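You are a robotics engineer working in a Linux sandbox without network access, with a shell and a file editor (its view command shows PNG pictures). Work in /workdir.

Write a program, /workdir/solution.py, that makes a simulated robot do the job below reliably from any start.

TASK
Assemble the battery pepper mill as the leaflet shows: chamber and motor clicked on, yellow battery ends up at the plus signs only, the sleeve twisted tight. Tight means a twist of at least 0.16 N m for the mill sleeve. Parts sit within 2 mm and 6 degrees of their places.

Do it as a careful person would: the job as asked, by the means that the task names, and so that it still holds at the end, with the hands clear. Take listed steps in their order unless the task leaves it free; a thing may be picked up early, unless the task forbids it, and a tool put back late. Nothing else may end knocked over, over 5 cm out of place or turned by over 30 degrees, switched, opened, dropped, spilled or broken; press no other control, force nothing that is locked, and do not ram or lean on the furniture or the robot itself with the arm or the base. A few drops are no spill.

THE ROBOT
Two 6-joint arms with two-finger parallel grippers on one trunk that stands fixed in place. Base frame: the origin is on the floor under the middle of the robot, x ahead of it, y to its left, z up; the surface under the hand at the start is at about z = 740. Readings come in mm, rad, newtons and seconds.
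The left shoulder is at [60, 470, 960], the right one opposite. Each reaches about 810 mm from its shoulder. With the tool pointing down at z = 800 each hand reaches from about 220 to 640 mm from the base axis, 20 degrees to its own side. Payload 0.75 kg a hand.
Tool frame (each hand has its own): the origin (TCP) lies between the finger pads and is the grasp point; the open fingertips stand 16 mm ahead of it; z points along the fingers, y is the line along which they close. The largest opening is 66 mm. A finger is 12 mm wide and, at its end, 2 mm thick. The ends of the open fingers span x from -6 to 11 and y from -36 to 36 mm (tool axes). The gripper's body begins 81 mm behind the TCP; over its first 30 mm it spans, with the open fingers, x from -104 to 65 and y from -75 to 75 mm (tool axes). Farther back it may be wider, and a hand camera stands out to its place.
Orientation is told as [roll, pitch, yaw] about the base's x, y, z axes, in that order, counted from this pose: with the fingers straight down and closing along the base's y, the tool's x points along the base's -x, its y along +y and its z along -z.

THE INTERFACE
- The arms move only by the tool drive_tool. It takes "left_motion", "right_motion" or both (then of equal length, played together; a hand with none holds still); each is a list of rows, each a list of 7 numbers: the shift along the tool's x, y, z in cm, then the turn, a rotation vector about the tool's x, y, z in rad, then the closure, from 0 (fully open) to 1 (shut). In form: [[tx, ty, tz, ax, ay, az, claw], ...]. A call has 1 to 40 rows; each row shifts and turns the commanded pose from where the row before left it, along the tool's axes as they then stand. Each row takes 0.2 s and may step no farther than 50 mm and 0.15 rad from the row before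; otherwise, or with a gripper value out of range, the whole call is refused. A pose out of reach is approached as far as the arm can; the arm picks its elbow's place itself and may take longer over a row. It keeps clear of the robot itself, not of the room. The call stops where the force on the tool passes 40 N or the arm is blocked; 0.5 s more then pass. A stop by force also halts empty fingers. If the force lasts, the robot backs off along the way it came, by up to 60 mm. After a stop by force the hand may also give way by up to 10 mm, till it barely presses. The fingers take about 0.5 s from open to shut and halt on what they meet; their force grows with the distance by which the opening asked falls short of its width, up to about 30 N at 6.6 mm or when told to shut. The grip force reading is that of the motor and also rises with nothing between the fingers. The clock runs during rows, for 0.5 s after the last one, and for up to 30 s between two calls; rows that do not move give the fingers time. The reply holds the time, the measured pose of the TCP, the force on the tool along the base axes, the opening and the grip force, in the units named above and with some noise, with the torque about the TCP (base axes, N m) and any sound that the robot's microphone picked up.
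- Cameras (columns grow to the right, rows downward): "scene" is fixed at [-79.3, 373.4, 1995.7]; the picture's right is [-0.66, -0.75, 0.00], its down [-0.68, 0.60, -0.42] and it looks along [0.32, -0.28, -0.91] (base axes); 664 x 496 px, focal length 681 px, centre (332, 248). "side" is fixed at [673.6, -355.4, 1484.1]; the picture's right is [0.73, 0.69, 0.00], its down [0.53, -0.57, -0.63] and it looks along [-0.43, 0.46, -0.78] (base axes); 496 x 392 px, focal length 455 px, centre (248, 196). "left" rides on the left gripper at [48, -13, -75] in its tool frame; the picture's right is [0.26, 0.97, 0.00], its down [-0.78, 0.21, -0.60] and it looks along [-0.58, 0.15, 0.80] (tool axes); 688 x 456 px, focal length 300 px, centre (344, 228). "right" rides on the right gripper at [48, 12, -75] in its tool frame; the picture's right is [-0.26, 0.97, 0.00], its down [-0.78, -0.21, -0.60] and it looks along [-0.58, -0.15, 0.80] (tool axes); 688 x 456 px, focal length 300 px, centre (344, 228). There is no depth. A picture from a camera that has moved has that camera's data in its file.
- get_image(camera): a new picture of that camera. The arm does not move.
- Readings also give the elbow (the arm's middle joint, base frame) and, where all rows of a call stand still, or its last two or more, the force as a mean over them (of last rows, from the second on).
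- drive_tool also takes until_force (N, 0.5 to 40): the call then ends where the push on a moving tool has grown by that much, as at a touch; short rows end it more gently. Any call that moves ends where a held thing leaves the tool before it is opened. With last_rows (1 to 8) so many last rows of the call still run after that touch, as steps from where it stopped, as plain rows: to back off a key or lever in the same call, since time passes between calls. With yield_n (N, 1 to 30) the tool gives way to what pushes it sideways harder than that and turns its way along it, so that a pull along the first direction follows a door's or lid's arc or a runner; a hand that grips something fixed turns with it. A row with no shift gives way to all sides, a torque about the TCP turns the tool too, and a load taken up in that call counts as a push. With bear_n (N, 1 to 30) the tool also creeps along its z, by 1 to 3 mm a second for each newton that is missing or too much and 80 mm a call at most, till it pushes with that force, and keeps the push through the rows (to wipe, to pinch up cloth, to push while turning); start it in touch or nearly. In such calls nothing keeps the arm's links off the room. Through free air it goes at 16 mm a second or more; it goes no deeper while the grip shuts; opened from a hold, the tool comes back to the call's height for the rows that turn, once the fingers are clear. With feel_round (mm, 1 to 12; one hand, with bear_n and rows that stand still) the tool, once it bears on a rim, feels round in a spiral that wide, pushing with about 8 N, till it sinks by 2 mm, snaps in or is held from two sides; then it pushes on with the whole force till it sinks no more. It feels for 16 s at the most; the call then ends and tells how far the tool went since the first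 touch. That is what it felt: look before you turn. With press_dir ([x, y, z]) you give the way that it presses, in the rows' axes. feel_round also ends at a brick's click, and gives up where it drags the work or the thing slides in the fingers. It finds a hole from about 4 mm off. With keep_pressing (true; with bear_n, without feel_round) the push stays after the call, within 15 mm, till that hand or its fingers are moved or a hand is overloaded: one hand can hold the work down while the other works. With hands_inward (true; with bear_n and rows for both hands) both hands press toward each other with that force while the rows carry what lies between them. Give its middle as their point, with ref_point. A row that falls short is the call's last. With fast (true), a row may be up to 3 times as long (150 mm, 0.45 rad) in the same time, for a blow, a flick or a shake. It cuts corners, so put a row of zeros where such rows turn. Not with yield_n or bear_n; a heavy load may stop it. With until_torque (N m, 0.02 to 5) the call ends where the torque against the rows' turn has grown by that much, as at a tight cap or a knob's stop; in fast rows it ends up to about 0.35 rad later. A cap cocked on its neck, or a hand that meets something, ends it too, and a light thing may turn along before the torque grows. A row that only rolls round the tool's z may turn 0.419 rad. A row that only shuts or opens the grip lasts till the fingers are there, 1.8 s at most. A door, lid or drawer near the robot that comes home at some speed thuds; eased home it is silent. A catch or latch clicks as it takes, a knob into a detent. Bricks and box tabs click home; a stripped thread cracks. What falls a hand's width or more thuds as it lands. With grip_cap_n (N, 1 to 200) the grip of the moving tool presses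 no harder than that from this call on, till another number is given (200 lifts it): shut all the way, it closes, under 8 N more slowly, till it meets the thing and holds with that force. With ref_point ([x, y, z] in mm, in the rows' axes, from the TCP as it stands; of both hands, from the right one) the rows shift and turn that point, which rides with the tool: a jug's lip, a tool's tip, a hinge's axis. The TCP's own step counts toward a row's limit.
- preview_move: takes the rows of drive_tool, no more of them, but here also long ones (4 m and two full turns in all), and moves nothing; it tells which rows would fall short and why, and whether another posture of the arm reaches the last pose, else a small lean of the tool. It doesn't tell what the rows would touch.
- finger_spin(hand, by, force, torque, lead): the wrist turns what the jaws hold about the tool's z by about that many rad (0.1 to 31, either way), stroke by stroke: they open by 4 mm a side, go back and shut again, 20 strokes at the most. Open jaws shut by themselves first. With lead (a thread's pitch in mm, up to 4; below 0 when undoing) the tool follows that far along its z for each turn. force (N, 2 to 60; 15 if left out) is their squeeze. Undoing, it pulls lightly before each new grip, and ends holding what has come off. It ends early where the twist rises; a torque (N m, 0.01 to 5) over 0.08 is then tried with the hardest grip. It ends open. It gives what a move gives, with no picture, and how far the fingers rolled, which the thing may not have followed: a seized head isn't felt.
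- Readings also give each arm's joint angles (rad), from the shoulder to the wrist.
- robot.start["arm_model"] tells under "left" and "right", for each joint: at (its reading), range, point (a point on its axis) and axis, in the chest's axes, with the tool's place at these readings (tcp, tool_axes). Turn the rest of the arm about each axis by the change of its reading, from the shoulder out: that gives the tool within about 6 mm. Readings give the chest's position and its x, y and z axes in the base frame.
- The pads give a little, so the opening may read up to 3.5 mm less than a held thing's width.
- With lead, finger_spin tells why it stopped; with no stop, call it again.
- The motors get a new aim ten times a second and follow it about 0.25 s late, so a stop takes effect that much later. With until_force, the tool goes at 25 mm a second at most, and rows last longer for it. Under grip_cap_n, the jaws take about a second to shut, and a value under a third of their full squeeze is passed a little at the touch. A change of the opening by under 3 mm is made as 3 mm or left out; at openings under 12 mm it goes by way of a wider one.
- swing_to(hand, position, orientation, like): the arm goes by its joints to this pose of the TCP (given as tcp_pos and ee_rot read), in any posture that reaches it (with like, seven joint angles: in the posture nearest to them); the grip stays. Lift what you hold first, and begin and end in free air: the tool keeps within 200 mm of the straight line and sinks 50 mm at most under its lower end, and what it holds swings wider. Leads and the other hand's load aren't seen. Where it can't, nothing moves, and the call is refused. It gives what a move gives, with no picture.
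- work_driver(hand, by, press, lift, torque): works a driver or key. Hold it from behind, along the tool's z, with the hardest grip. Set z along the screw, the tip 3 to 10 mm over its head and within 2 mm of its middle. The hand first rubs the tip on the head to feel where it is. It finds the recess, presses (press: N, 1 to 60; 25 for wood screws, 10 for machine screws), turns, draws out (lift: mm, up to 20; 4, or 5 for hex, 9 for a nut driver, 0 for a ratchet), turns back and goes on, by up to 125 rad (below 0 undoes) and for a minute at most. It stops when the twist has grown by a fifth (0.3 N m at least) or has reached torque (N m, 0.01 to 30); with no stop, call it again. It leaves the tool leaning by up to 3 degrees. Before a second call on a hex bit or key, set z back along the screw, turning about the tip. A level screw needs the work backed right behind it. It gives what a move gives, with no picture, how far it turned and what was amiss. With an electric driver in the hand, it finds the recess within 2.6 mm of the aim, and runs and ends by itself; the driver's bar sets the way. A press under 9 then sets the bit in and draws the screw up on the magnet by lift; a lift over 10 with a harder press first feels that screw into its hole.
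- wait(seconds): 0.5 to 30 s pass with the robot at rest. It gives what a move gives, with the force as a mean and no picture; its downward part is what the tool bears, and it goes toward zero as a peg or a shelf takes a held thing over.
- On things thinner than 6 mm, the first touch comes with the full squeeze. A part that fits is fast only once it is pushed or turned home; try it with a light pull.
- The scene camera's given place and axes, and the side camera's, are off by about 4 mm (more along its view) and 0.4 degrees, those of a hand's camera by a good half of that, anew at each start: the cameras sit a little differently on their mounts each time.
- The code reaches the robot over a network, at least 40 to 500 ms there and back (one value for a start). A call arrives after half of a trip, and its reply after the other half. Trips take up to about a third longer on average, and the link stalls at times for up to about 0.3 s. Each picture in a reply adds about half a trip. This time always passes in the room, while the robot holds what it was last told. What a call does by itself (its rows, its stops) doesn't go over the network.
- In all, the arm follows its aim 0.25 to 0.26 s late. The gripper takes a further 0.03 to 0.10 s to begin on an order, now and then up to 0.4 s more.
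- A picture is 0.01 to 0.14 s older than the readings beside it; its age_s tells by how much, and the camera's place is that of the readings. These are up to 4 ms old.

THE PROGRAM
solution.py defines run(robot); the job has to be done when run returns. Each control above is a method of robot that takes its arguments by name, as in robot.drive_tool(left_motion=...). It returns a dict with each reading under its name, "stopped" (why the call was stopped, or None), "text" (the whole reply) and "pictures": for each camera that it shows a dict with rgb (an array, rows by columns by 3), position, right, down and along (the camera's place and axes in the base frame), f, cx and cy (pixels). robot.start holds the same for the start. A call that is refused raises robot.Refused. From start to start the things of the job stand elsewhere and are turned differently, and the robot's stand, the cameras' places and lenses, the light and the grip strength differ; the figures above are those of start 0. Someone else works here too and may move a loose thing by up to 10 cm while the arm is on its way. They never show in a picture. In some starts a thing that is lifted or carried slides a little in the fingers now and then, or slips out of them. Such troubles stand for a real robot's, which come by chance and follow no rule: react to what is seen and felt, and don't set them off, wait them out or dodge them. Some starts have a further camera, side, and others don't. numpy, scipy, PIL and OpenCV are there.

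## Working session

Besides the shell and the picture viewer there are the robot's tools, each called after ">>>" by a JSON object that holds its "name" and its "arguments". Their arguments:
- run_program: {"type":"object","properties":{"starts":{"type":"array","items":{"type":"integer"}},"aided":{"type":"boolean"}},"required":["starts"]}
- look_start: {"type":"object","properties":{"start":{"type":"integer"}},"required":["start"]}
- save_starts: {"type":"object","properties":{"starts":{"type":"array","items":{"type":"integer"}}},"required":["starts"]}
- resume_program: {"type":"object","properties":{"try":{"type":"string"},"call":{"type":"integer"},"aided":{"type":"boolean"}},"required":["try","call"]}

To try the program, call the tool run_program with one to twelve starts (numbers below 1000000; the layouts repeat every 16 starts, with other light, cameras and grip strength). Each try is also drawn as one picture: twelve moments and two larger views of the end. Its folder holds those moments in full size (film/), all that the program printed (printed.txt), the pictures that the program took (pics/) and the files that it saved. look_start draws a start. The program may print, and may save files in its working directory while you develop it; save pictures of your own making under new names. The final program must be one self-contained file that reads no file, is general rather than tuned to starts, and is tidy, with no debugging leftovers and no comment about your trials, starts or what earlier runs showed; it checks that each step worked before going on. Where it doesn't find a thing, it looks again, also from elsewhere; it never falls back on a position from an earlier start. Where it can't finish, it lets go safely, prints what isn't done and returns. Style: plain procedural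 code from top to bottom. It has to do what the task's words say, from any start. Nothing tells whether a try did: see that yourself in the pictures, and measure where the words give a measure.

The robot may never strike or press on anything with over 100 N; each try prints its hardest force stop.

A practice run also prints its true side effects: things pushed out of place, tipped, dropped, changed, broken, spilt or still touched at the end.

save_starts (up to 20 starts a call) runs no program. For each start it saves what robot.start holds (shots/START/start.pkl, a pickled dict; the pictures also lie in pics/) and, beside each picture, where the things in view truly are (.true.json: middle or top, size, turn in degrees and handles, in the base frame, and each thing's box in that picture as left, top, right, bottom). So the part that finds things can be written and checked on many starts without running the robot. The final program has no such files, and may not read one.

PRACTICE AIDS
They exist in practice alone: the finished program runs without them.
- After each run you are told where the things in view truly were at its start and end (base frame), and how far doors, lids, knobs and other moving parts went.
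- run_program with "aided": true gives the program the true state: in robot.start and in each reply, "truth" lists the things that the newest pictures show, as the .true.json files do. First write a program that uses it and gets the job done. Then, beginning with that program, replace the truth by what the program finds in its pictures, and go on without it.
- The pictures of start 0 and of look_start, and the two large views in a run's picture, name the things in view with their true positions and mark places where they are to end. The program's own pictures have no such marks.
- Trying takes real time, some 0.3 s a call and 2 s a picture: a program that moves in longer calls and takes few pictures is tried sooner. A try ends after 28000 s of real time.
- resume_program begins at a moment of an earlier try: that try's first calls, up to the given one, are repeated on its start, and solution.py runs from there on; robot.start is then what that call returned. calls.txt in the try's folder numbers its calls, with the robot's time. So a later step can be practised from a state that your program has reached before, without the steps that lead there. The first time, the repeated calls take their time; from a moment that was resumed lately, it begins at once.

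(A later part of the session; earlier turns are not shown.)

```bash
cd /workdir && cat dev/src/a_head.py dev/src/b_kin.py dev/src/c_move.py dev/src/h_plan.py
```

```text
"""Assembles the battery pepper mill.

The program calibrates both arms from their own pictures, finds the parts, and then fits them
one by one in the order of the leaflet. Lengths are in mm and angles in rad, in the base frame.
"""
import itertools

import cv2
import numpy as np
from scipy import ndimage
from scipy.spatial import ConvexHull
from scipy.spatial.transform import Rotation

HANDS = ('left', 'right')
OTHER = {'left': 'right', 'right': 'left'}
UP = np.array([0.0, 0.0, 1.0])
TABLE, BOARD = 740.0, 750.0


class Record:
    """A plain bundle of named values."""

    def __init__(self, **values):
        vars(self).update(values)


class Trouble(Exception):
    """A step did not work out; the text says what was seen or felt."""


ARM = {}
WORLD = Record()


# ---------------------------------------------------------------- geometry

def unit(v):
    return v / np.linalg.norm(v, axis=-1, keepdims=True)


def norm(v):
    return np.linalg.norm(v, axis=-1)


def turn(vector):
    return Rotation.from_rotvec(vector).as_matrix()


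def turn_vector(matrix):
    return Rotation.from_matrix(matrix).as_rotvec()


def about(axis, angle):
    """Rotation matrices about the x, y or z axis (0, 1, 2), for one angle or an array of them."""
    c, s = np.cos(angle), np.sin(angle)
    i, j = (axis + 1) % 3, (axis + 2) % 3
    m = np.zeros(np.shape(angle) + (3, 3))
    m[..., axis, axis] = 1.0
    m[..., i, i], m[..., j, j], m[..., i, j], m[..., j, i] = c, c, -s, s
    return m


def angle_between(a, b):
    return float(np.arctan2(norm(np.cross(a, b)), np.dot(a, b)))


def turn_onto(a, b):
    """The smallest rotation that takes direction a to direction b."""
    axis = np.cross(a, b)
    if norm(axis) < 1e-9:
        axis = np.cross(a, np.eye(3)[np.argmin(np.abs(a))])
    return turn(unit(axis) * angle_between(a, b))


def aligned(like, axis, target):
    """The axes nearest to some that lay a direction, given in them, along a target direction."""
    return turn_onto(like @ axis, target) @ like


def heading(azimuth, elevation=0.0):
    return np.array([np.cos(azimuth) * np.cos(elevation), np.sin(azimuth) * np.cos(elevation),
                     np.sin(elevation)])


def tool_axes(azimuth, dip, roll):
    """A tool that points to the azimuth, dipping below the level; at roll 0 its camera is below."""
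    return about(2, azimuth) @ about(1, np.pi / 2 + dip) @ about(2, roll)


def steps(first, last, spacing):
    return np.linspace(first, last, int(np.ceil(abs(last - first) / spacing)) + 1)


def wrap(angle):
    return (angle + np.pi) % (2 * np.pi) - np.pi


# ---------------------------------------------------------------- kinematics

SIDE = {'left': 1.0, 'right': -1.0}
SHOULDER = {hand: np.array([60.0, 470.0 * SIDE[hand], 960.0]) for hand in HANDS}
UPPER_ARM = np.array([59.55, 0.0, 300.0])
FOREARM, WRIST_TO_TCP = 300.0, 199.75
FULL_OPENING = 66.0
# The wrist is kept bent to one side, so no path crosses its singular straight posture.
JOINT_LOW = np.array([-2.9, -1.7, 0.36, -2.95, 0.22, -2.95])
JOINT_HIGH = np.array([2.9, 1.15, 2.95, 2.95, 2.08, 2.95])


def base_pose(hand, ideal=False):
    """The place and axes of an arm's base: as calibrated, or as the robot's own readings assume."""
    return (SHOULDER[hand], np.eye(3)) if ideal else (SHOULDER[hand] + ARM[hand].base[:3], ARM[hand].tilt)


def chain(hand, q, ideal=False):
    """Joint axes, points on them, and the TCP's place and axes, for one or many postures."""
    q, sign, (origin, tilt) = np.asarray(q, float), -SIDE[hand], base_pose(hand, ideal)
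    waist = tilt @ about(2, sign * q[..., 0])
    upper = waist @ about(1, q[..., 1])
    fore = upper @ about(1, q[..., 2])
    rolled = fore @ about(2, sign * q[..., 3])
    rot = rolled @ about(1, q[..., 4]) @ about(2, sign * q[..., 5])
    elbow = origin + upper @ UPPER_ARM
    wrist = elbow + FOREARM * fore[..., 2]
    shoulder = np.broadcast_to(origin, elbow.shape)
    axes = np.stack([sign * waist[..., 2], waist[..., 1], waist[..., 1], sign * fore[..., 2],
                     rolled[..., 1], sign * rot[..., 2]], axis=-2)
    points = np.stack([shoulder, shoulder, elbow, wrist, wrist, wrist], axis=-2)
    return axes, points, wrist + WRIST_TO_TCP * rot[..., 2], rot


def forward(hand, q, ideal=False):
    return chain(hand, q, ideal)[2:]


def jacobian(hand, q, point=None):
    """How a point of the tool (the TCP if none is given) shifts and turns with each joint."""
    axes, points, tcp, _ = chain(hand, q)
    return np.vstack([np.cross(axes, (tcp if point is None else point) - points).T, axes.T])


def inverse(hand, pos, rot):
    """The postures for one or many poses of the TCP; NaN where they are outside the working range."""
    sign, (origin, tilt) = -SIDE[hand], base_pose(hand)
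    wrist, rot = (pos - WRIST_TO_TCP * rot[..., 2] - origin) @ tilt, tilt.T @ rot
    upper, crank = norm(UPPER_ARM), np.arctan2(UPPER_ARM[0], UPPER_ARM[2])
    bend = np.arccos(np.clip((norm(wrist) ** 2 - upper ** 2 - FOREARM ** 2) / (2 * upper * FOREARM), -1, 1))
    azimuth = np.arctan2(wrist[..., 1], wrist[..., 0])
    lean = (np.arctan2(norm(wrist[..., :2]), wrist[..., 2])
            - np.arctan2(FOREARM * np.sin(bend), upper + FOREARM * np.cos(bend)))
    m = about(1, -lean - bend) @ about(2, -azimuth) @ rot
    q = np.stack([sign * azimuth, lean - crank, bend + crank, sign * np.arctan2(m[..., 1, 2], m[..., 0, 2]),
                  np.arccos(m[..., 2, 2].clip(-1, 1)), sign * np.arctan2(m[..., 2, 1], -m[..., 2, 0])], axis=-1)
    return np.where(leeway(q)[..., None] >= 0, q, np.nan)


def leeway(q):
    """How far the joint that is nearest to the end of its range is from it."""
    return np.minimum(q - JOINT_LOW, JOINT_HIGH - q).min(axis=-1)


def posture_near(hand, pos, rot, q, ideal=False):
    """The posture for a pose that lies close to that of posture q."""
    weight = np.array([1, 1, 1, 200, 200, 200.0])
    for _ in range(4):
        p, r = forward(hand, q, ideal)
        jac = jacobian(hand, q) * weight[:, None]
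        miss = np.r_[pos - p, turn_vector(rot @ r.T)] * weight
        q = q + np.linalg.solve(jac.T @ jac + 25 * np.eye(6), jac.T @ miss)
    return q


def harmonics(q):
    return np.array([np.ones(6), np.sin(q), np.cos(q)])


def joint_error(hand, q):
    """By how much the true joint angles exceed the readings, near this posture."""
    return (ARM[hand].offset * harmonics(q)).sum(axis=0)


def set_calibration(hand, values):
    arm = ARM[hand]
    arm.calibration, arm.offset = values, values[:18].reshape(3, 6)
    arm.base, arm.tilt, arm.mount = values[18:24], turn(values[21:24]), values[24:]


# ---------------------------------------------------------------- moving the arms

# Friction lets each joint trail its command either way, the more the farther out the hand's weight hangs.
# The shoulder also sags.
PLAY = np.array([0.0017, 0.0055, 0.002, 0.0018, 0.0035, 0.0025])
PLAY_PER_MM = np.array([0, 2.7e-5, 1.4e-5, 0, 0, 0])
SAG = np.array([0, 0.008, 0, 0, 0, 0])
STIFFNESS = np.array([150.0, 200.0, 330.0, 50.0, 90.0, 40.0]) * 1000
LEVER = np.array([500.0, 500.0, 400.0, 200.0, 250.0, 60.0])


def take_readings(reply):
    for hand, arm in ARM.items():
        arm.read_pos = np.array(reply[hand + '_tcp_pos'])
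        arm.read_rot = (Rotation.from_euler('xyz', reply[hand + '_ee_rot']).as_matrix()
                        @ np.diag([-1.0, 1.0, -1.0]))
        joints = np.delete(reply[hand + '_joint angles'], 2)
        arm.read = posture_near(hand, arm.read_pos, arm.read_rot, joints, ideal=True)
        arm.width = reply[hand + '_width']
        arm.force = np.array(reply[hand + '_ft_force'])
        arm.moment = np.array(reply[hand + '_moment'])
    WORLD.reply = reply
    WORLD.sounds += ''.join(line for line in reply['text'].splitlines() if line.startswith('heard'))
    return reply


def start_arms(robot):
    WORLD.robot, WORLD.sounds = robot, ''
    for hand in HANDS:
        ARM[hand] = Record(claw=0.0, held=None, adrift=False, ways=np.zeros(6), sag=SAG, biases=[])
        set_calibration(hand, np.zeros(30))
    take_readings(robot.start)
    for arm in ARM.values():
        arm.command = arm.read.copy()


def posture(hand):
    """The true joint angles."""
    return ARM[hand].read + joint_error(hand, ARM[hand].read)


def tool_pose(hand):
    return forward(hand, posture(hand))


def rows_through(hand, commands):
    """Rows of drive_tool that take the command through these postures, straight in joint space."""
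    arm = ARM[hand]
    rows, last = [], arm.command
    for command in commands:
        for count in itertools.count(max(1, int(np.abs(command - last).max() / 0.2 + 0.999))):
            pos, rot = forward(hand, np.linspace(last, command, count + 1), ideal=True)
            shifts = np.einsum('nji,nj->ni', rot[:-1], np.diff(pos, axis=0))
            turns = turn_vector(rot[:-1].transpose(0, 2, 1) @ rot[1:])
            if norm(shifts).max() < 48 and norm(turns).max() < 0.145:
                break
        rows += np.c_[shifts / 10, turns, np.full(count, arm.claw)].tolist()
        last = command
    return rows


def drive(hand, commands, rest=0, **options):
    """Plays a list of commanded postures, and then some rows at rest."""
    arm = ARM[hand]
    rows = rows_through(hand, commands) + [[0.0] * 6 + [arm.claw]] * rest
    for first in range(0, len(rows), 40):
        reply = take_readings(WORLD.robot.drive_tool(**{hand + '_motion': rows[first:first + 40]}, **options))
        if reply['stopped'] or any(key.startswith(hand + ' hand') for key in reply):
            arm.command, arm.ways, arm.adrift = arm.read.copy(), np.zeros(6), not reply['stopped']
            raise Trouble(f'the {hand} hand was stopped: {reply["stopped"] or "a row fell short"}')
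    arm.command = ([arm.command] + commands)[-1]


def anchor(hand):
    """Makes the commanded pose known again, after a row fell short, by commanding the pose that is read."""
    arm = ARM[hand]
    command = arm.read.copy()
    take_readings(WORLD.robot.swing_to(
        hand=hand, position=WORLD.reply[hand + '_tcp_pos'], orientation=WORLD.reply[hand + '_ee_rot'],
        like=WORLD.reply[hand + '_joint angles']))
    arm.command, arm.adrift = command, False


def pause():
    take_readings(WORLD.robot.wait(seconds=0.5))


def joint_play(hand, q):
    pos, rot = forward(hand, q)
    return PLAY + PLAY_PER_MM * np.abs(jacobian(hand, q, pos - 130 * rot[:, 2])[2])


def follow(hand, path, fine=False):
    """Moves along true postures, taking up the play of each joint that has to move.

    A fine move builds on the present command, so that it also makes up for a steady error.
    """
    arm, play, first = ARM[hand], joint_play(hand, path[-1]), posture(hand)
    lag = arm.command - arm.read
    slack = np.where(SAG > 0, np.clip(lag + arm.sag, -play, play), arm.ways * play)
    last, commands, error = first, [], lag - slack if fine else -SAG
    for q in path:
        moving = np.abs(q - last) * LEVER > 0.1
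        slack = np.where(moving, np.sign(q - last) * play, slack)
        last = np.where(moving, q, last)
        commands.append(last - joint_error(hand, last) + slack + error)
    drive(hand, commands)
    arm.ways = np.sign(slack)
    sag = np.clip(arm.ways * play - arm.command + arm.read, 0, 2.3 * SAG)
    arm.sag = np.where((posture(hand) - first) * arm.ways * LEVER > 1, 0.4 * arm.sag + 0.6 * sag, arm.sag)


def nudge(hand, point, shift, rot):
    """A short step of a point of the tool. A stiff joint is not turned back a little if the others can step in."""
    q, (pos, axes), weight = posture(hand), tool_pose(hand), np.array([1, 1, 1, 70, 70, 70])
    jac = jacobian(hand, q, pos + axes @ point) * weight[:, None]
    wanted = np.r_[shift, 0.5 * turn_vector(rot @ axes.T)] * weight
    change = np.linalg.solve(jac, wanted)
    idle = (change * ARM[hand].ways < 0) & (np.abs(change) < joint_play(hand, q)) & (PLAY_PER_MM > 0)
    instead = np.linalg.lstsq(jac * ~idle, wanted, rcond=None)[0]
    will_do = norm(jac[:3] @ instead - shift) < max(0.5, 0.45 * norm(shift))
    follow(hand, [q + (instead if will_do else change)], fine=True)


def pose_error(hand, pos, rot, point=np.zeros(3)):
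    """How far a point of the tool (tool frame) is from where this pose puts it, and the angle."""
    p, r = tool_pose(hand)
    return pos + rot @ point - p - r @ point, norm(turn_vector(rot @ r.T))


def set_opening(hand, width, **options):
    ARM[hand].claw = float(np.clip(1 - width / FULL_OPENING, 0, 1))
    drive(hand, [], rest=1, **options)


# ---------------------------------------------------------------- keeping clear of things

TRUNK = [hull([(x, y, z) for y in span for x, z in ((-200, 500), (-200, top), (back, top), (192, ledge), (192, 500))])
         for span, back, top, ledge in (((-340, 340), 90, 960, 848), ((330, 620), 135, 1020, 900),
                                        ((-620, -330), 135, 1020, 900))]
LINK = convex([(-30, -40, 40, -40, 40), (330, -40, 40, -40, 40)], 400)
TRAVEL_GAP = 20.0


def arm_solids(hand, q):
    """A hand and its forearm as convex solids, each with the frame that it is given in."""
    _, joints, pos, rot = chain(hand, q)
    solids = [(solid, pos, rot) for solid in BODY]
    for side in (1, -1):
        solids += [(solid, pos + side * ARM[hand].width / 2 * rot[:, 1], rot * [1, side, 1]) for solid in FINGER]
    for start, end in (joints[1:3], joints[2:4]):
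        solids.append((LINK, start, upright_to(unit(end - start))))
    return solids


def clearance(hand, q, width=None, load=None, ignore=(), other=None, aloft=False):
    """The smallest gap between an arm and anything else, for each of some postures.

    The load is the part in the hand, if it is to count; other is the posture of the other arm.
    Aloft, the gap to the table counts for less, so that ways lead high over whatever lies there.
    """
    q, width = np.atleast_2d(q), ARM[hand].width if width is None else width
    finger = np.concatenate([solid.skin for solid in FINGER + FINGER_END]) + [0, width / 2, 0]
    local = [finger, finger * [1, -1, 1]] + [solid.skin for solid in BODY]
    local = np.concatenate(local + ([load.pos + load.shape.skin @ load.rot.T] if load else []))
    _, joints, pos, rot = chain(hand, q)
    forearm = joints[:, 2, None] + np.linspace(0, 1, 8)[:, None] * (joints[:, 3] - joints[:, 2])[:, None]
    points = np.concatenate([pos[:, None] + local @ rot.transpose(0, 2, 1), forearm], axis=1).astype(np.float32)
    padding = np.r_[ramp(local[:, 2], -20, -70) * 6, np.full(8, 42.0)]
    gap = (points[..., 2] - WORLD.floor[cells(points)] - padding) * (0.3 if aloft else 1) + padding
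    partner = OTHER[hand]
    things = [(solid, np.zeros(3), np.eye(3)) for solid in WORLD.stands + WORLD.posts + TRUNK]
    things += arm_solids(partner, posture(partner) if other is None else other)
    things += [(part.shape, *world_pose(part)) for part in WORLD.parts + WORLD.decoys * WORLD.in_doubt
               if part.hand != hand and part not in ignore]
    low, high = points.min(axis=1) - 70, points.max(axis=1) + 70
    for thing, origin, axes in things:
        round_part = hasattr(thing, 'field')
        corners = origin + (thing.skin if round_part else thing.corners) @ axes.T
        near = np.all((low < corners.max(axis=0)) & (high > corners.min(axis=0)), axis=1)
        distance = shape_distance if round_part else solid_distance
        gap[near] = np.minimum(gap[near], distance(thing, (points[near] - origin) @ axes))
    return (gap - padding).min(axis=1)


def sweep(a, b):
    """About how far the gripper's parts go between two postures."""
    return norm((b - a) * [500, 500, 450, 250, 300, 110])


def plan_path(hand, goal):
    """Postures to pass through on the way to the goal: two random trees, grown until they meet, or None."""
    ends, load = np.array([posture(hand), goal]), ARM[hand].held
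    end_gaps = clearance(hand, ends, load=load, aloft=True)

    def free_share(a, b):
        line = np.linspace(a, b, int(sweep(a, b) / 14) + 2)
        needed = (end_gaps - 1.5 + 0.06 * sweep(line[:, None], ends)).min(axis=1).clip(max=TRAVEL_GAP)
        for first in range(0, len(line), 24):
            blocked = clearance(hand, line[first:first + 24], load=load, aloft=True) < needed[first:first + 24]
            if blocked.any():
                return max(first + blocked.argmax() - 2, 0) / (len(line) - 1)
        return 1.0

    def grow(tree, target):
        branch = min(tree, key=lambda b: sweep(b[-1], target))
        share = free_share(branch[-1], target)
        if share > 0:
            tree.append(branch + [branch[-1] + share * (target - branch[-1])])
        return share

    rng, trees = WORLD.rng, [[[ends[0]]], [[ends[1]]]]
    if end_gaps[1] < 1:
        return None
    if free_share(*ends) == 1:
        return [goal]
    for attempt in range(300):
        side = attempt % 2
        target = ends[side] + rng.random() * (ends[1 - side] - ends[side]) * (attempt % 4 > 1)
        target = target + (0.3 + attempt / 100) * rng.normal([0, -0.7, 0, 0, 0, 0], [0.5, 0.4, 0.5, 0.5, 0.5, 0.5])
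        if grow(trees[side], target.clip(JOINT_LOW, JOINT_HIGH)) and grow(trees[1 - side], trees[side][-1][-1]) == 1:
            path, short = trees[0][-1] + trees[1][-1][-2::-1], [ends[0]]
            while len(path) > 1:
                skip = next((i for i in range(len(path) - 1, 1, -1) if free_share(path[0], path[i]) == 1), 1)
                path = path[skip:]
                short.append(path[0])
            return short[1:]
    return None


def take_path(hand, path):
    for via in path:
        follow(hand, [via])
    print('DEV arrived', hand, len(path), (tool_pose(hand)[0] - forward(hand, path[-1])[0]).round(1), np.degrees(norm(turn_vector(tool_pose(hand)[1] @ forward(hand, path[-1])[1].T))).round(1), (1000 * (posture(hand) - path[-1])).round(), path[-1]) if LOUD > 2 else 0  # DEV


def travel(hand, goal):
    """Takes an arm to a posture through free air."""
    path = plan_path(hand, goal)
    if not path:
        raise Trouble(f'there is no free way for the {hand} hand')
    take_path(hand, path)


def parked(hand):
    return mirrored_posture(hand, PARKING)


def park(hand):
    if sweep(posture(hand), parked(hand)) > 40:
        travel(hand, parked(hand))


def line_to(hand, pos, rot, spacing=12.0):
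    """Postures along the straight line from the tool's present pose to this one."""
    q, (start, axes), path = posture(hand), tool_pose(hand), []
    swing = turn_vector(rot @ axes.T)
    for share in np.linspace(0, 1, int(max(norm(pos - start), 150 * norm(swing)) / spacing) + 2)[1:]:
        q = posture_near(hand, start + share * (pos - start), turn(share * swing) @ axes, q)
        path.append(q)
    return path


def shift_hand(hand, shift):
    """A straight move that keeps the tool's orientation."""
    pos, rot = tool_pose(hand)
    follow(hand, line_to(hand, pos + shift, rot), fine=True)


def withdraw(hand):
    """Takes a hand that is close to something away from it: upward with a load, else where there is most room."""
    load = ARM[hand].held
    for _ in range(6):
        if clearance(hand, posture(hand), load=load)[0] > (TRAVEL_GAP if load else 12):
            break
        pos, rot = tool_pose(hand)
        ways = [UP] if load else [-rot[:, 2], UP]
        shift_hand(hand, 25 * max(ways, key=lambda way: clearance(hand, line_to(hand, pos + 25 * way, rot)).mean()))


def glide(hand, pos, rot, point, way):
    """Advances a point of the tool along a line to its place in this pose, in short, corrected steps.

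    Tells how far short of it the tool has stayed. Where something blocks it, it takes the push off again.
    """
    arm = ARM[hand]
    lag, friction, unloaded, waited = 0.0, 6.0, arm.command, 0
    for _ in range(90):
        miss = pose_error(hand, pos, rot, point)[0]
        left = miss @ way
        aside, step = miss - left * way, min(left, np.clip(left / 4, 1.5, 8.0))
        TRACE.append('%.1f(%.1f,%.1f|%.0f)' % (left, norm(aside), lag, -arm.force @ way))  # DEV
        if left < 0.4:
            break
        if norm(aside) > 2.5 and waited < 4:
            nudge(hand, point, 0.6 * aside, rot)
            waited += 1
            continue
        nudge(hand, point, step * way + 0.5 * aside, rot)
        gained, push = left - pose_error(hand, pos, rot, point)[0] @ way, -arm.force @ way
        lag = lag + step - gained if gained < 0.4 * step else 0.0
        if lag == 0:
            friction, unloaded = max(push, 0.7 * friction + 0.3 * push), arm.command
        elif lag > 14 or (lag > 2 and push > friction + 3):
            drive(hand, [unloaded])
            break
    print('DEV glide', *TRACE) if LOUD > 1 else 0; TRACE.clear()  # DEV
    return left
```

```bash
cd /workdir && cat dev/src/i_look.py dev/src/j_grip.py
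```

```text
# ---------------------------------------------------------------- looking closely

def camera_postures(hand, target, distances):
    """Postures from which a hand's camera sees a point beyond its fingertips."""
    distance, *angles = np.reshape(np.meshgrid(distances, np.arange(0, 360, 20), (0, 15, 30, 50, 70, 90),
                                               (0, 180, 90, -90)), (4, -1))
    rot, (place, axes) = tool_axes(*np.radians(angles)), camera_mount(hand)
    aim = place + distance[:, None] * (axes @ unit(np.array([0, -0.3, 1])))
    q = inverse(hand, target - np.einsum('nij,nj->ni', rot, aim), rot)
    return q[leeway(q) > 0.08]


def planned_view(hand, q):
    """Where a picture in this posture would be taken from."""
    (pos, rot), (place, axes), partner = forward(hand, q), camera_mount(hand, ARM[hand].mount), OTHER[hand]
    hands = {hand: (pos, rot, ARM[hand].width), partner: (*tool_pose(partner), ARM[partner].width)}
    return Record(camera=hand, pos=pos + rot @ place, rot=rot @ axes, hands=hands, f=300.0,
                  centre=np.array([344, 228]), rgb=np.empty((456, 688, 0)))


def information(eyes, target):
    """How well pictures from these places fix a point, in each direction."""
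    sight = eyes - target
    across = np.eye(3) - 0.95 * unit(sight)[..., :, None] * unit(sight)[..., None, :]
    return across * (150 / norm(sight)[..., None, None]) ** 1.5


def whims(count):
    """Small random costs, so that a step that has failed is tried in another way."""
    return 0.15 * min(WORLD.troubles, 3) * WORLD.rng.random(count)


def look_at(hand, points, views=(), ignore=(), distance=130.0, others=(None,), steepest=1.0):
    """A picture of some points, from where it adds most to the views at hand; None if there is no such place.

    The parts to ignore hide nothing. The arm stays clear of the other one in each of the other postures.
    """
    target, parts = points.mean(axis=0), [part for part in WORLD.parts if part not in ignore]
    if ARM[hand].width < FULL_OPENING - 3 and not ARM[hand].held:
        set_opening(hand, FULL_OPENING)
    known = 0.03 * np.eye(3) + sum(information(view.pos, target) * visible(view, points, parts).mean()
                                   for view in views)
    q = camera_postures(hand, target, distance * np.array([1, 1.3, 1.7, 2.3]))
    pos, rot = forward(hand, q)
    eyes = pos + rot @ camera_mount(hand)[0]
    gains = information(eyes, target)
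    costs = sweep(q, posture(hand)) / 2500 + 6 * (unit(eyes - target)[:, 2] - steepest).clip(min=0) + whims(len(q))
    hopes, choices = np.log(np.linalg.det(known + gains)) - costs, []
    for i in np.argsort(-hopes):
        if len(choices) > 2 and hopes[i] < max(choices)[0]:
            break
        if all(clearance(hand, q[i], load=ARM[hand].held, other=other)[0] > 22 for other in others):
            share = visible(planned_view(hand, q[i]), points, parts).mean()
            if share > 0.3:
                choices.append((np.log(np.linalg.det(known + share ** 2 * gains[i])) - costs[i], i))
    for _, i in sorted(choices, reverse=True)[:3]:
        path = plan_path(hand, q[i])
        if path:
            take_path(hand, path)
            return steady_look(hand)
    return None


def steady_look(hand):
    pause()
    return look(hand)


def skin_points(part):
    pos, rot = world_pose(part)
    return pos + part.shape.skin[::len(part.shape.skin) // 30 + 1] @ rot.T


def inspect(hand, part, count, views=()):
    """Takes more close pictures of a part."""
    views = list(views)
    for _ in range(count):
        view = look_at(hand, skin_points(part), views, [part], 110 + 0.5 * part.shape.height, steepest=0.9)
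        views += [view] if view else []
    return views


# ---------------------------------------------------------------- the mill

# The parts in the order of the leaflet.
ORDER = [FOOT, RING, SHAFT, CHAMBER, MOTOR, BATTERY, BATTERY, BATTERY, BATTERY, SLEEVE]
# For each part: the height of its lower end over the foot's, and the heights over that at which it first
# has to be in line, at which it meets its opening, and to which it has to come while it is held.
SEATS = {RING: (25, 16, 16, 11), SHAFT: (25, 16, 16, 0), CHAMBER: (34.2, 49, 7, 0), MOTOR: (72, 11, 7, 0),
         BATTERY: (141, 39, 36, 30), SLEEVE: (86, 113, 91, 0)}
THREAD_LENGTH = 3.0


def on_mill(shape):
    return next((part for part in WORLD.mill if part.shape is shape), None)


def next_seat():
    """Where the next part belongs on the mill. The batteries for the minus wells go in upside down."""
    foot, shape = WORLD.mill[0], ORDER[len(WORLD.mill)]
    height, clear, entry, release = SEATS[shape]
    seat = new_part(shape, foot.pos + height * foot.rot[:, 2], foot.rot)
    if shape is BATTERY:
        well = WORLD.wells[len(WORLD.mill) - ORDER.index(BATTERY)]
        seat.pos += on_mill(MOTOR).rot @ (WELLS[well] * [1, 1, 0])
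        seat = seat if well in PLUS_WELLS else flipped(seat)
    seat.clear, seat.hover, seat.entry, seat.release = clear, clear + 25, entry, release
    return seat


# ---------------------------------------------------------------- choosing a grip

WIDTH = {FOOT: 52, RING: 26, SHAFT: 11, CHAMBER: 52, MOTOR: 45.6, BATTERY: 14, SLEEVE: 52}
# For each part: the heights at which it may be held, and how far ahead of the TCP that point may then lie.
GRIPS = {FOOT: ((21,), (5,)), RING: ((14.5,), (11.5,)), SHAFT: ((35.5,), (11, 14)), CHAMBER: ((35,), (5,)),
         MOTOR: ((50, 65, 80), (4, 10)), BATTERY: ((25.2, 23.7, 26.7), (12.3, 13.8)), SLEEVE: ((85, 105), (4, 10))}
# These parts drop into place by themselves once their ends are in.
DROPPING = (RING, BATTERY)
AZIMUTHS = np.radians(np.arange(0, 360, 10))


def opening_for(shape):
    return min(WIDTH[shape] + 24, FULL_OPENING)


def new_grip(shape, lean, roll, height, reach):
    """A way to hold a part, as its pose in the tool frame. At lean 0 the fingers come from over its top."""
    rot = tool_axes(0.0, np.pi / 2 - lean, roll)
    grip = new_part(shape, [0, 0, reach] - height * rot[2], rot.T)
    grip.reach = reach
    return grip


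def grips(shape):
    """All ways to hold a part, each with how well it is liked."""
    heights, reaches = GRIPS[shape]
    for lean, roll, height, reach in itertools.product(np.radians(np.arange(0, 181, 15)), (0, np.pi), heights, reaches):
        grip = new_grip(shape, lean, roll, height, reach)
        grip.pos[0] += PAD_MIDDLE
        skin = grip.pos + shape.skin @ grip.rot.T
        if min(solid_distance(solid, skin).min() for solid in BODY) > 8 and (lean > 0 or roll == 0):
            yield (1 - 0.1 * lean - 0.1 * heights.index(height)) * (1 if reach == reaches[0] else 0.5), grip


def stand_off(grip):
    """How far the hand has to draw back for its fingertips to be well clear of the part."""
    skin = grip.pos + grip.shape.skin @ grip.rot.T
    return FINGERTIP - skin[np.abs(skin[:, 0]) < 20, 2].min(initial=grip.reach) + 24


def way_out(grip, rot):
    """The shift that takes open fingers clear of a part that they have put on the mill."""
    return 40 * UP if grip.shape is BATTERY else -stand_off(grip) * rot[..., 2]


def tool_poses(grip, pos, rot):
    """Poses of the tool that go with a grip and the part's pose, turned all round the part's axis."""
    axes = rot @ about(2, AZIMUTHS) @ grip.rot.T
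    return pos - axes @ grip.pos, axes


def ease(hand, pos, rot, shifts):
    """How comfortably (up to 1) the arm takes tool poses and these shifts from them, and the postures."""
    q = np.array([inverse(hand, pos + shift, rot) for shift in [0] + shifts])
    comfort = np.minimum(ramp(leeway(q), 0.03, 0.3), ramp(q[..., 2], 0.45, 1.0)).min(axis=0)
    return np.where(np.abs(q - q[0]).max(axis=(0, 2)) < 0.9, comfort, 0), q


def roominess(hand, postures, limits, width, ignore):
    """From 0 to 1: how the gaps round an arm in some postures compare with the least and the ample ones."""
    gaps = [clearance(hand, q, width, ignore=ignore, other=parked(OTHER[hand])) for q in postures]
    return np.sqrt(np.minimum.reduce([ramp(gap, *limit) for gap, limit in zip(gaps, limits)]))


def table_options(hand, grip, place, ignore, least=0.0):
    """For each azimuth: how good a grip is to take a part from a place, or to set it down there (0: no good).

    Also gives the postures at the place, drawn back from it, and lifted.
    """
    pos, rot = tool_poses(grip, place.pos + 2 * UP * bool(grip.hand), upright_to(place.rot[:, 2]))
    value, q = ease(hand, pos, rot, [-stand_off(grip) * rot[..., 2], 40 * UP])
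    value *= ramp(-rot[:, 2, 2], 0, 0.4) * (1 - ramp(np.abs(rot[:, 2, 1]), 0.1, 0.7))
    good = value > least
    value[~good] = 0
    if good.any():
        value[good] *= roominess(hand, [q[0, good], q[:2, good].mean(axis=0), q[1, good]],
                                 [(-0.5, 8), (3, 10), (8, 18)], opening_for(grip.shape), ignore)
    return value, q


def seat_options(hand, grip, seat, ignore, least=0.0):
    """For each azimuth: how good a grip is to bring a part to its seat.

    Also gives the postures at the seat, hovering over it, and drawn away from it.
    """
    pos, rot = tool_poses(grip, seat.pos + seat.release * UP, seat.rot)
    value, q = ease(hand, pos, rot, [(seat.hover - seat.release) * UP, way_out(grip, rot)])
    good = value > least
    value[~good] = 0
    if good.any():
        tightest = (-2, 2) if grip.shape in DROPPING else (-1.5 if grip.hand else 0.5, 6)
        value[good] *= roominess(hand, q[:, good], [tightest, (8, 18), (5, 15)], WIDTH[grip.shape] + 5, ignore)
    return value, q


def takes(part, ignore):
    """The ways to get a part into a hand, the best first: (value, hand, grip)."""
    if part.hand:
        return [(1.0, part.hand, part)]
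    ways = [(liking * table_options(hand, grip, part, ignore)[0].max(), hand, grip)
            for liking, grip in grips(part.shape) for hand in HANDS]
    ways = [(value * (1 - whim), hand, grip) for (value, hand, grip), whim in zip(ways, whims(len(ways))) if value > 0]
    return sorted(ways, key=lambda way: -way[0])


def best_way(ways, options, goal, ignore, least=0.0):
    """Of some ways to take a part, the best one that also brings it to a goal: (value, hand, grip)."""
    best = (least, None, None)
    for value, hand, grip in ways:
        if value > best[0]:
            value *= options(hand, grip, goal, ignore, best[0] / value)[0].max()
            best = max(best, (value, hand, grip), key=lambda way: way[0])
    return best


def choose(hand, value, q, task):
    """The best of the options that the arm can get to; it goes there. Gives the option's index."""
    worth = value * (1 - whims(len(value))) - np.nan_to_num(sweep(q, posture(hand))) / 20000
    for i in np.argsort(-np.where(value > 0, worth, -9))[:4]:
        path = plan_path(hand, q[i]) if value[i] > 0 else None
        if path:
            take_path(hand, path)
            return i
    raise Trouble(f'the {hand} hand finds no way to {task}')


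# ---------------------------------------------------------------- room on the table

def room_at(points, ignore):
    """The level distance from some points to the nearest thing that stands or lies on the table."""
    things = [part.pos + part.shape.skin @ part.rot.T for part in WORLD.parts if part not in ignore and not part.hand]
    things = np.concatenate(things + [post.corners for post in WORLD.posts] + [np.zeros((1, 3))])
    room = norm(points[..., None, :2] - things[:, :2]).min(axis=-1)
    return np.minimum.reduce([room] + [solid_distance(stand, points) for stand in WORLD.stands])


def level_room(points):
    """The distance from some points to the nearest edge of a board."""
    edges = ndimage.maximum_filter(WORLD.floor, 3) != ndimage.minimum_filter(WORLD.floor, 3)
    return CELL * ndimage.distance_transform_edt(~edges)[cells(points)]


def floor_spots(low, high, step):
    spots = grid_points(low, high, step, [0.0]).reshape(-1, 3)
    spots[:, 2] = WORLD.floor[cells(spots)]
    return spots


def table_places(part, hands):
    """Free, level places within the reach of some hands to set a part down at, standing or lying."""
    shape, spots = part.shape, floor_spots((260, -225), (490, 400), 15.0)
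    worth = np.minimum(room_at(spots, [part]), 110) + np.minimum(level_room(spots), 15 + shape.height / 2)
    worth -= 0.15 * norm(spots[:, :2] - [360, 80])
    worth -= 2 * (np.min([norm(spots - SHOULDER[hand]) for hand in hands], axis=0) - 640).clip(min=0)
    for fixed in WORLD.mill[:1]:
        worth -= (170 - norm(spots - fixed.pos)).clip(min=0)
    for _ in range(6):
        spot = spots[worth.argmax()]
        worth[norm(spots - spot) < 70] = -np.inf
        for axis in [UP] * (shape is not BATTERY) + list(heading(AZIMUTHS[::3], 0 * AZIMUTHS[::3]).T):
            place = new_part(shape, spot + resting_height(shape, axis) * UP - axis * shape.height / 2, upright_to(axis))
            skin = place.pos + shape.skin @ place.rot.T
            if room_at(skin, [part]).min() > 25 and level_room(skin).min() > 6:
                yield place


def stopover(part, onward):
    """The best way to take a part to a place on the table: (value, hand, grip, place).

    Onward is a function that tells how good a place is for going on from there.
    """
    ways, best = takes(part, [part]), (0.0, None, None, None)
    for place in table_places(part, {way[1] for way in ways}) if ways else ():
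        value, hand, grip = best_way(ways, table_options, place, [part], best[0])
        if hand:
            best = max(best, (min(value, onward(place)), hand, grip, place), key=lambda way: way[0])
            if best[0] > min(0.7 * ways[0][0], 0.3):
                break
    return best


TURNER, HOLDER = 'left', 'right'
TURNING_GRIP = new_grip(SLEEVE, 0.0, 0.0, 105, 4)
HOLDING_GRIPS = [new_grip(MOTOR, np.radians(lean), 0.0, 3, 5) for lean in (80, 75, 70)]


def mill_worth(spots):
    """From 0 to 1: how good some spots are for the mill to stand at, for both arms' reach and for room."""
    value = np.ones(len(spots))
    for hand, grip in ((TURNER, TURNING_GRIP), (HOLDER, HOLDING_GRIPS[1])):
        pos, rot = tool_poses(grip, spots[:, None] + SEATS[grip.shape][0] * UP, np.eye(3))
        rot = np.tile(rot, (len(spots), 1, 1))
        comfort = ease(hand, pos.reshape(-1, 3), rot, [-stand_off(grip) * rot[..., 2]])[0]
        value = np.minimum(value, comfort.reshape(len(spots), -1).max(axis=1))
    for part in WORLD.parts:
        if part.shape in (MOTOR, BATTERY, SLEEVE) and part not in WORLD.mill and not part.hand:
            value *= 0.2 + 0.8 * ramp(norm(spots - middle(part)), 80, 100 if part.shape is MOTOR else 125)
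            for end in middle(part) + np.outer([-80, 80], part.rot[:, 2]) if part.shape is BATTERY else ():
                value *= 0.2 + 0.8 * ramp(norm(spots - end), 55, 80)
    own = WORLD.mill + [part for part in WORLD.parts if part.shape is FOOT]
    value *= ramp(norm(spots[:, :2] - [340, 100]), 500, 0) * ramp(spots[:, 0], 230, 300)
    return value * ramp(room_at(spots, own), 32, 65) * ramp(level_room(spots), 25, 36)
```

```bash
cd /workdir && cat dev/src/k_pick.py dev/src/o_main.py
```

```text
# ---------------------------------------------------------------- measuring parts

SURE = 0.28
# How far a part may be off, as shifts and turns: in the tool's axes when held, else in those of the base.
IN_HAND = np.array([2.5, 0.5, 2.5, 0.025, 0.1, 0.025])
ON_TABLE = np.array([2.0, 2.0, 1.0, 0.01, 0.01, 0.001])
NEARBY = np.vstack([np.zeros(3), ring_points(14.0, 0.0, AZIMUTHS[::6])])


def others_than(*parts):
    return [part for part in WORLD.parts if part not in parts]


def loose_parts(shape):
    return [part for part in others_than(*WORLD.mill) if part.shape is shape]


def group_score(group):
    """How well the last fit laid the edges of some parts on those in the pictures, from 0 to 1."""
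    support = sum(part.support for part in group)
    return sum(part.score * part.support for part in group) / support if support >= 25 else 0.0


def states(parts):
    return [(part, dict(vars(part))) for part in parts]


def recall(saved, rot=np.eye(3), shift=0.0):
    for part, state in saved:
        vars(part).update(state, pos=rot @ state['pos'] + shift, rot=rot @ state['rot'])


def refit(groups, views, **options):
    """Fits groups of parts to pictures and tells whether they show each group; if not, nothing is moved."""
    before = states(part for group, _ in groups for part in group)
    if views:
        fit_groups(groups, views, WORLD.parts, **options)
        if all(group_score(group) > SURE for group, _ in groups):
            return True
    recall(before)
    return False


def best_fit(group, views, moves, spread):
    """Like refit, for a group that may have moved: it is tried after each move (a turn and a shift)."""
    before, best = states(group), (0.0, None)
    for i, (rot, shift) in enumerate(moves if views else ()):
        recall(before, rot, shift)
        for share, starts in ((1.0, 100), (0.8, 30)):
            fit_groups([(group, share * spread)], views, WORLD.parts, starts=starts)
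        score, support = group_score(group), sum(part.support for part in group)
        merit = score * support ** 0.5 * (score > SURE) * (0.85 if i else 1)
        best = max(best, (merit, states(group)), key=lambda tried: tried[0])
        TRACE.append('%.2f' % group_score(group))  # DEV
    recall(best[1] or before)
    print('DEV locate', group[-1].shape.name, len(group), len(views), *TRACE[:12], 'best %.2f' % group_score(group), (middle(group[0]) - middle(Record(**before[0][1]))).round(1), np.degrees(angle_between(group[0].rot[:, 2], before[0][1]['rot'][:, 2])).round(1)); TRACE.clear()  # DEV
    return best[1] is not None


def locate(group, views, shifts=NEARBY):
    return best_fit(group, views, [(np.eye(3), shift) for shift in shifts], ON_TABLE * [2.5, 2.5, 1, 1, 1, 1])


def colour_at(part, radius, heights, colour, views):
    """How like a colour (0 to 1) some rings round a part look, where the pictures show them."""
    rings, seen = ring_points(radius, np.array(heights)[:, None], AZIMUTHS).reshape(-1, 3), [np.zeros(5)]
    for view in views:
        pos, rot = world_pose(part, view)
        points = pos + rings @ rot.T
        seen.append(sample(layers(view)[colour], project(view, points)[0][None])[0, visible(view, points, WORLD.parts)])
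    return np.concatenate(seen).mean() / 255


def polarity(battery, views):
    """Above 0 if a battery's yellow end is where its model has it, below 0 if it is the other end."""
    return sum(sign * (colour_at(battery, 7.5, heights, 'yellow', views) - colour_at(battery, 7.5, heights, 'green', views))
               for heights, sign in (((39, 45), 1), ((5, 11), -1)))


def lose(part):
    WORLD.parts.remove(part)
    WORLD.decoys.append(part)
    WORLD.in_doubt = True
    raise Trouble(f'the {part.shape.name} is not where it was taken to be')


def examine(hand, part):
    """Fits a loose part to close pictures, trying it upright and the other way round too. Gives the pictures."""
    shape, views, others = part.shape, inspect(hand, part, 2), others_than(part)
    if not views:
        raise Trouble(f'the {hand} hand finds no place from which to see the {shape.name}')
    locate([part], views)
    twins = []
    for start in (part, flipped(part)):
        twins.append(new_part(shape, start.pos, start.rot))
        fit_part(twins[-1], views, 2.5, 0.1, others, starts=50)
        if abs(start.rot[2, 2]) > 0.9:
            axis = np.sign(start.rot[2, 2]) * UP
            centre = np.r_[middle(part)[:2], WORLD.floor[cells(middle(part))] + shape.height / 2]
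            twins.append(new_part(shape, centre - axis * shape.height / 2, aligned(twins[-1].rot, UP, axis)))
            fit_groups([([twins[-1]], ON_TABLE * [1.3, 1.3, 1, 0.6, 0.6, 1])], views, others, starts=50)
    best = max(twins, key=lambda twin: twin.score * twin.support ** 0.5 * (1 + 0.1 * (twin.rot[2, 2] > 0.999)))
    print('DEV examine', shape.name, [(round(float(t.score), 2), int(t.support), round(float(np.degrees(np.arccos(t.rot[2, 2]))))) for t in twins], (middle(best) - middle(part)).round(1), middle(best).round(1))  # DEV
    if best.score < SURE:
        lose(part)
    part.pos, part.rot = best.pos, best.rot
    print('DEV polarity', polarity(part, views)) if shape is BATTERY else 0  # DEV
    if (shape is RING and part.rot[2, 2] < -0.5) or (shape is BATTERY and polarity(part, views) < 0):
        part.pos, part.rot = flipped(part).pos, flipped(part).rot
    note_cradle(part)
    return views


def check_hold(hand):
    """Looks how the part lies in the hand: it may slide, or swing about the line between the pads."""
    part, view = ARM[hand].held, steady_look(hand)
    pinch, centre, axis = part.reach * UP, middle(part), part.rot[:, 2]
    swings = about(1, np.radians([0, 15, -15, 30, -30, 45, -45, 60, -60, 75, -75, 90, -90]))
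    moves = [(rot, pinch - rot @ (pinch + slide * axis)) for slide in (0, -10, 10) for rot in swings]
    if not holds(hand, part.shape) or not best_fit([part], [view], moves, IN_HAND * [1.5, 1, 1.5, 1, 1, 1]):
        raise Trouble(f'the {part.shape.name} is not held as it should be')
    if norm(middle(part) - centre) > 7 or angle_between(part.rot[:, 2], axis) > 0.15:
        raise Trouble(f'the {part.shape.name} has slid in the fingers')
    return view


# ---------------------------------------------------------------- picking up and setting down

def holds(hand, shape):
    return -6 < ARM[hand].width - WIDTH[shape] < 2.5


def centre_on(hand, pos, rot):
    """Brings the middle between the fingers onto that of this pose, so that both touch at once."""
    for _ in range(4):
        aside = pose_error(hand, pos, rot)[0] @ rot * [1, 1, 0]
        TRACE.append('c%.1f,%.1f' % tuple(aside[:2]))  # DEV
        if np.all(np.abs(aside) < [0.9, 0.45, 1]):
            break
        nudge(hand, np.zeros(3), 0.7 * rot @ aside, rot)
    print('DEV centre', *TRACE) if LOUD > 1 else 0; TRACE.clear()  # DEV


def grasp(hand, part, grip, like):
    """Advances the open fingers round a part and shuts them, gently at first."""
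    rot = aligned(like, grip.rot[:, 2], part.rot[:, 2])
    pos = part.pos - rot @ grip.pos
    if glide(hand, pos, rot, np.zeros(3), rot[:, 2]) < 3:
        centre_on(hand, pos, rot)
        set_opening(hand, 0.0, grip_cap_n=6)
        set_opening(hand, 0.0, grip_cap_n=200)
        pause()
        print('DEV closed', part.shape.name, ARM[hand].width, WORLD.reply[hand + '_gripper_force'])  # DEV
        if holds(hand, part.shape):
            return
    open_and_leave(hand, opening_for(part.shape), -stand_off(grip) * rot[:, 2])
    raise Trouble(f'the fingers did not get hold of the {part.shape.name}')


def open_and_leave(hand, width, shift):
    set_opening(hand, width)
    pause()
    shift_hand(hand, shift)


def pick(hand, part, grip, views):
    """Takes a part up from where it lies."""
    value, q = table_options(hand, grip, part, [part])
    set_opening(hand, opening_for(part.shape))
    best = choose(hand, value, q[1], f'take the {part.shape.name}')
    views, examined = views + [steady_look(hand)], middle(part)
    if not locate([part], views[-1:]) or norm(middle(part) - examined) > 5:
        raise Trouble(f'the {part.shape.name} is not seen where it lay a moment ago')
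    fit_part(part, views, 1.5, 0.03, WORLD.parts)
    grasp(hand, part, grip, forward(hand, q[0, best])[1])
    origin, frame = tool_pose(hand)
    pos, rot = (part.pos - origin) @ frame, frame.T @ part.rot
    along = (grip.reach * UP - pos) @ rot[:, 2]
    pinch, level = (pos + along * rot[:, 2]) * [1, 0, 1], unit(rot[:, 2] * [1, 0, 1])
    part.pos, part.rot, part.reach = pinch - along * level, aligned(rot, UP, level), grip.reach
    part.hand, ARM[hand].held = hand, part
    shift_hand(hand, 45 * UP)
    withdraw(hand)
    check_hold(hand)


def let_go(hand, width, shift):
    part = ARM[hand].held
    (part.pos, part.rot), part.hand, ARM[hand].held = world_pose(part), None, None
    open_and_leave(hand, width, shift)


def put_down(hand, place):
    """Sets the held part down on the table."""
    part = ARM[hand].held
    park(OTHER[hand])
    value, q = table_options(hand, part, place, [part])
    best = choose(hand, value, q[2], f'set the {part.shape.name} down')
    check_hold(hand)
    rot = aligned(forward(hand, q[0, best])[1], part.rot[:, 2], place.rot[:, 2])
    if glide(hand, place.pos - rot @ part.pos - 2 * UP, rot, middle(part), -UP) > 7:
        raise Trouble(f'something is in the way where the {part.shape.name} is to be set down')
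    let_go(hand, opening_for(part.shape), -stand_off(part) * rot[:, 2])


def lower_blindly(hand):
    """Lowers a part that is held in an unknown way onto a free spot until it touches, and lets go."""
    part, rot = ARM[hand].held, tool_axes(AZIMUTHS, np.pi / 2, 0.0)
    park(OTHER[hand])
    for place in table_places(part, [hand]):
        pos = np.r_[middle(place)[:2], WORLD.floor[cells(middle(place))] + FINGERTIP + 3]
        value, q = ease(hand, pos, rot, [part.shape.height * UP])
        if value.any():
            value[value > 0] *= ramp(clearance(hand, q[0, value > 0], FULL_OPENING), -1, 9)
            glide(hand, pos, rot[choose(hand, value, q[1], f'lay the {part.shape.name} down')], np.zeros(3), -UP)
            let_go(hand, FULL_OPENING, 60 * UP)
            lose(part)
    raise Trouble(f'there is no room to lay the {part.shape.name} down')


def detours(part, options, goal, least):
    """Moves on the table that open a way from a part to a goal: (value, hand, grip, place, the part to move)."""
    def onward(place, ignore=()):
        return best_way(takes(place, [part, *ignore]), options, goal, [part, *ignore])[0]

    yield stopover(part, onward) + (part,)
    for other in others_than(part, *WORLD.mill) if not part.hand else ():
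        freed = onward(part, [other]) if norm(middle(other) - middle(part)) < 200 else 0
        if freed > least:
            yield stopover(other, lambda place: freed * (norm(middle(place) - middle(part)) > 150)) + (other,)


def get_hold(part, options, goal):
    """Takes a part with a grip that brings it to a goal, and gives the hand.

    Where there is no good grip, it moves the part or one that is in the way instead, and gives None.
    """
    def plan():
        return best_way(takes(part, [part]), options, goal, [part])

    views = []
    if not part.hand:
        hand = plan()[1] or ('left' if part.pos[1] > 0 else 'right')
        park(OTHER[hand])
        views = examine(hand, part)
    value, hand, grip = plan()
    print('DEV plan', part.shape.name, round(value, 2), hand, grip and (round(np.degrees(np.arccos(-grip.rot[2, 2]))), grip.reach), WORLD.reply['t'])  # DEV
    place, moved = None, part
    if value < 0.2:
        detour = max(detours(part, options, goal, 2 * value), key=lambda way: way[0])
        print('DEV detour', detour[0], detour[1], detour[3] and middle(detour[3]), detour[4].shape.name)  # DEV
        if detour[0] > (2 + 2 * WORLD.detours) * value:
            value, hand, grip, place, moved = detour
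            WORLD.detours += 1
    if not hand:
        raise Trouble(f'there is no way to take the {part.shape.name} to its place')
    park(OTHER[hand])
    if not moved.hand:
        pick(hand, moved, grip, views if moved is part else examine(hand, moved))
    if place:
        put_down(hand, place)
    return None if place else hand


# ---------------------------------------------------------------- the job

MOST_STEPS, MOST_TROUBLES = 80, 10


def left_to_do():
    todo = [f'put on the {shape.name}' for shape in ORDER[max(len(WORLD.mill), 1):]]
    return todo + ['twist the sleeve tight'] * (not WORLD.tight) + ['click the motor on again'] * WORLD.motor_loose


def next_step():
    unchecked, to_fit = [part for part in WORLD.parts if part.checks], ORDER[len(WORLD.mill):]
    if WORLD.in_doubt or (to_fit and to_fit[0] in missing()):
        search()
    elif WORLD.troubles % 4 == 3 and any(arm.held for arm in ARM.values()):
        set_down_all()
    elif not WORLD.mill:
        set_up_foot()
    elif unchecked:
        check_seat(unchecked[0])
    elif on_mill(MOTOR) and not WORLD.wells:
        read_labels()
    elif to_fit:
        add_part()
    else:
        tighten()


def clear_hands():
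    """Gets both hands into free air. A part that has left the fingers counts as lost."""
    for hand in (HOLDER, TURNER):
        arm = ARM[hand]
        pause()
        if arm.held and not holds(hand, arm.held.shape):
            WORLD.parts.remove(arm.held)
            arm.held, WORLD.in_doubt = None, True
        if not arm.held and arm.claw == 1:
            drive(hand, [arm.read - SAG])
            set_opening(hand, min(arm.width + 24, FULL_OPENING))
        withdraw(hand)
        if arm.adrift:
            park(hand)
            anchor(hand)


def set_down_all():
    for hand in HANDS:
        place = ARM[hand].held and stopover(ARM[hand].held, lambda place: 1.0)[3]
        if place and not attempt(lambda: put_down(hand, place)):
            clear_hands()
        if ARM[hand].held:
            lower_blindly(hand)


def attempt(action):
    """Carries out an action and tells whether it worked; if not, it prints why."""
    try:
        action()
        return True
    except (Trouble, WORLD.robot.Refused, ValueError) as trouble:
        print(traceback.format_exc()) if not isinstance(trouble, Trouble) else 0; TRACE.clear()  # DEV
        print(f'{WORLD.reply["t"]:.0f} s: {trouble}')
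        return False


def run(robot):
    start_arms(robot)
    vars(WORLD).update(parts=[], mill=[], wells=[], stands=[], posts=[], decoys=[], surveys=0, twists=0,
                       troubles=0, detours=0, calibrated=False, in_doubt=True, tight=False, motor_loose=False,
                       rng=np.random.default_rng(0),
                       floor=np.full(grid_points(AREA_LOW, AREA_HIGH, CELL, [TABLE]).shape[:2], TABLE))
    work()


def work():
    for _ in range(MOST_STEPS):
        todo = left_to_do()
        if not todo or WORLD.troubles > MOST_TROUBLES:
            break
        if not attempt(next_step):
            WORLD.troubles += 1
            attempt(clear_hands)
        if len(left_to_do()) < len(todo):
            WORLD.troubles = WORLD.detours = 0
        step_done()  # DEV
    for action in (set_down_all, clear_hands, lambda: park(HOLDER), lambda: park(TURNER)):
        attempt(action)
    print('Not done: ' + ', '.join(left_to_do()) if left_to_do() else 'The mill is assembled and twisted tight.')
```

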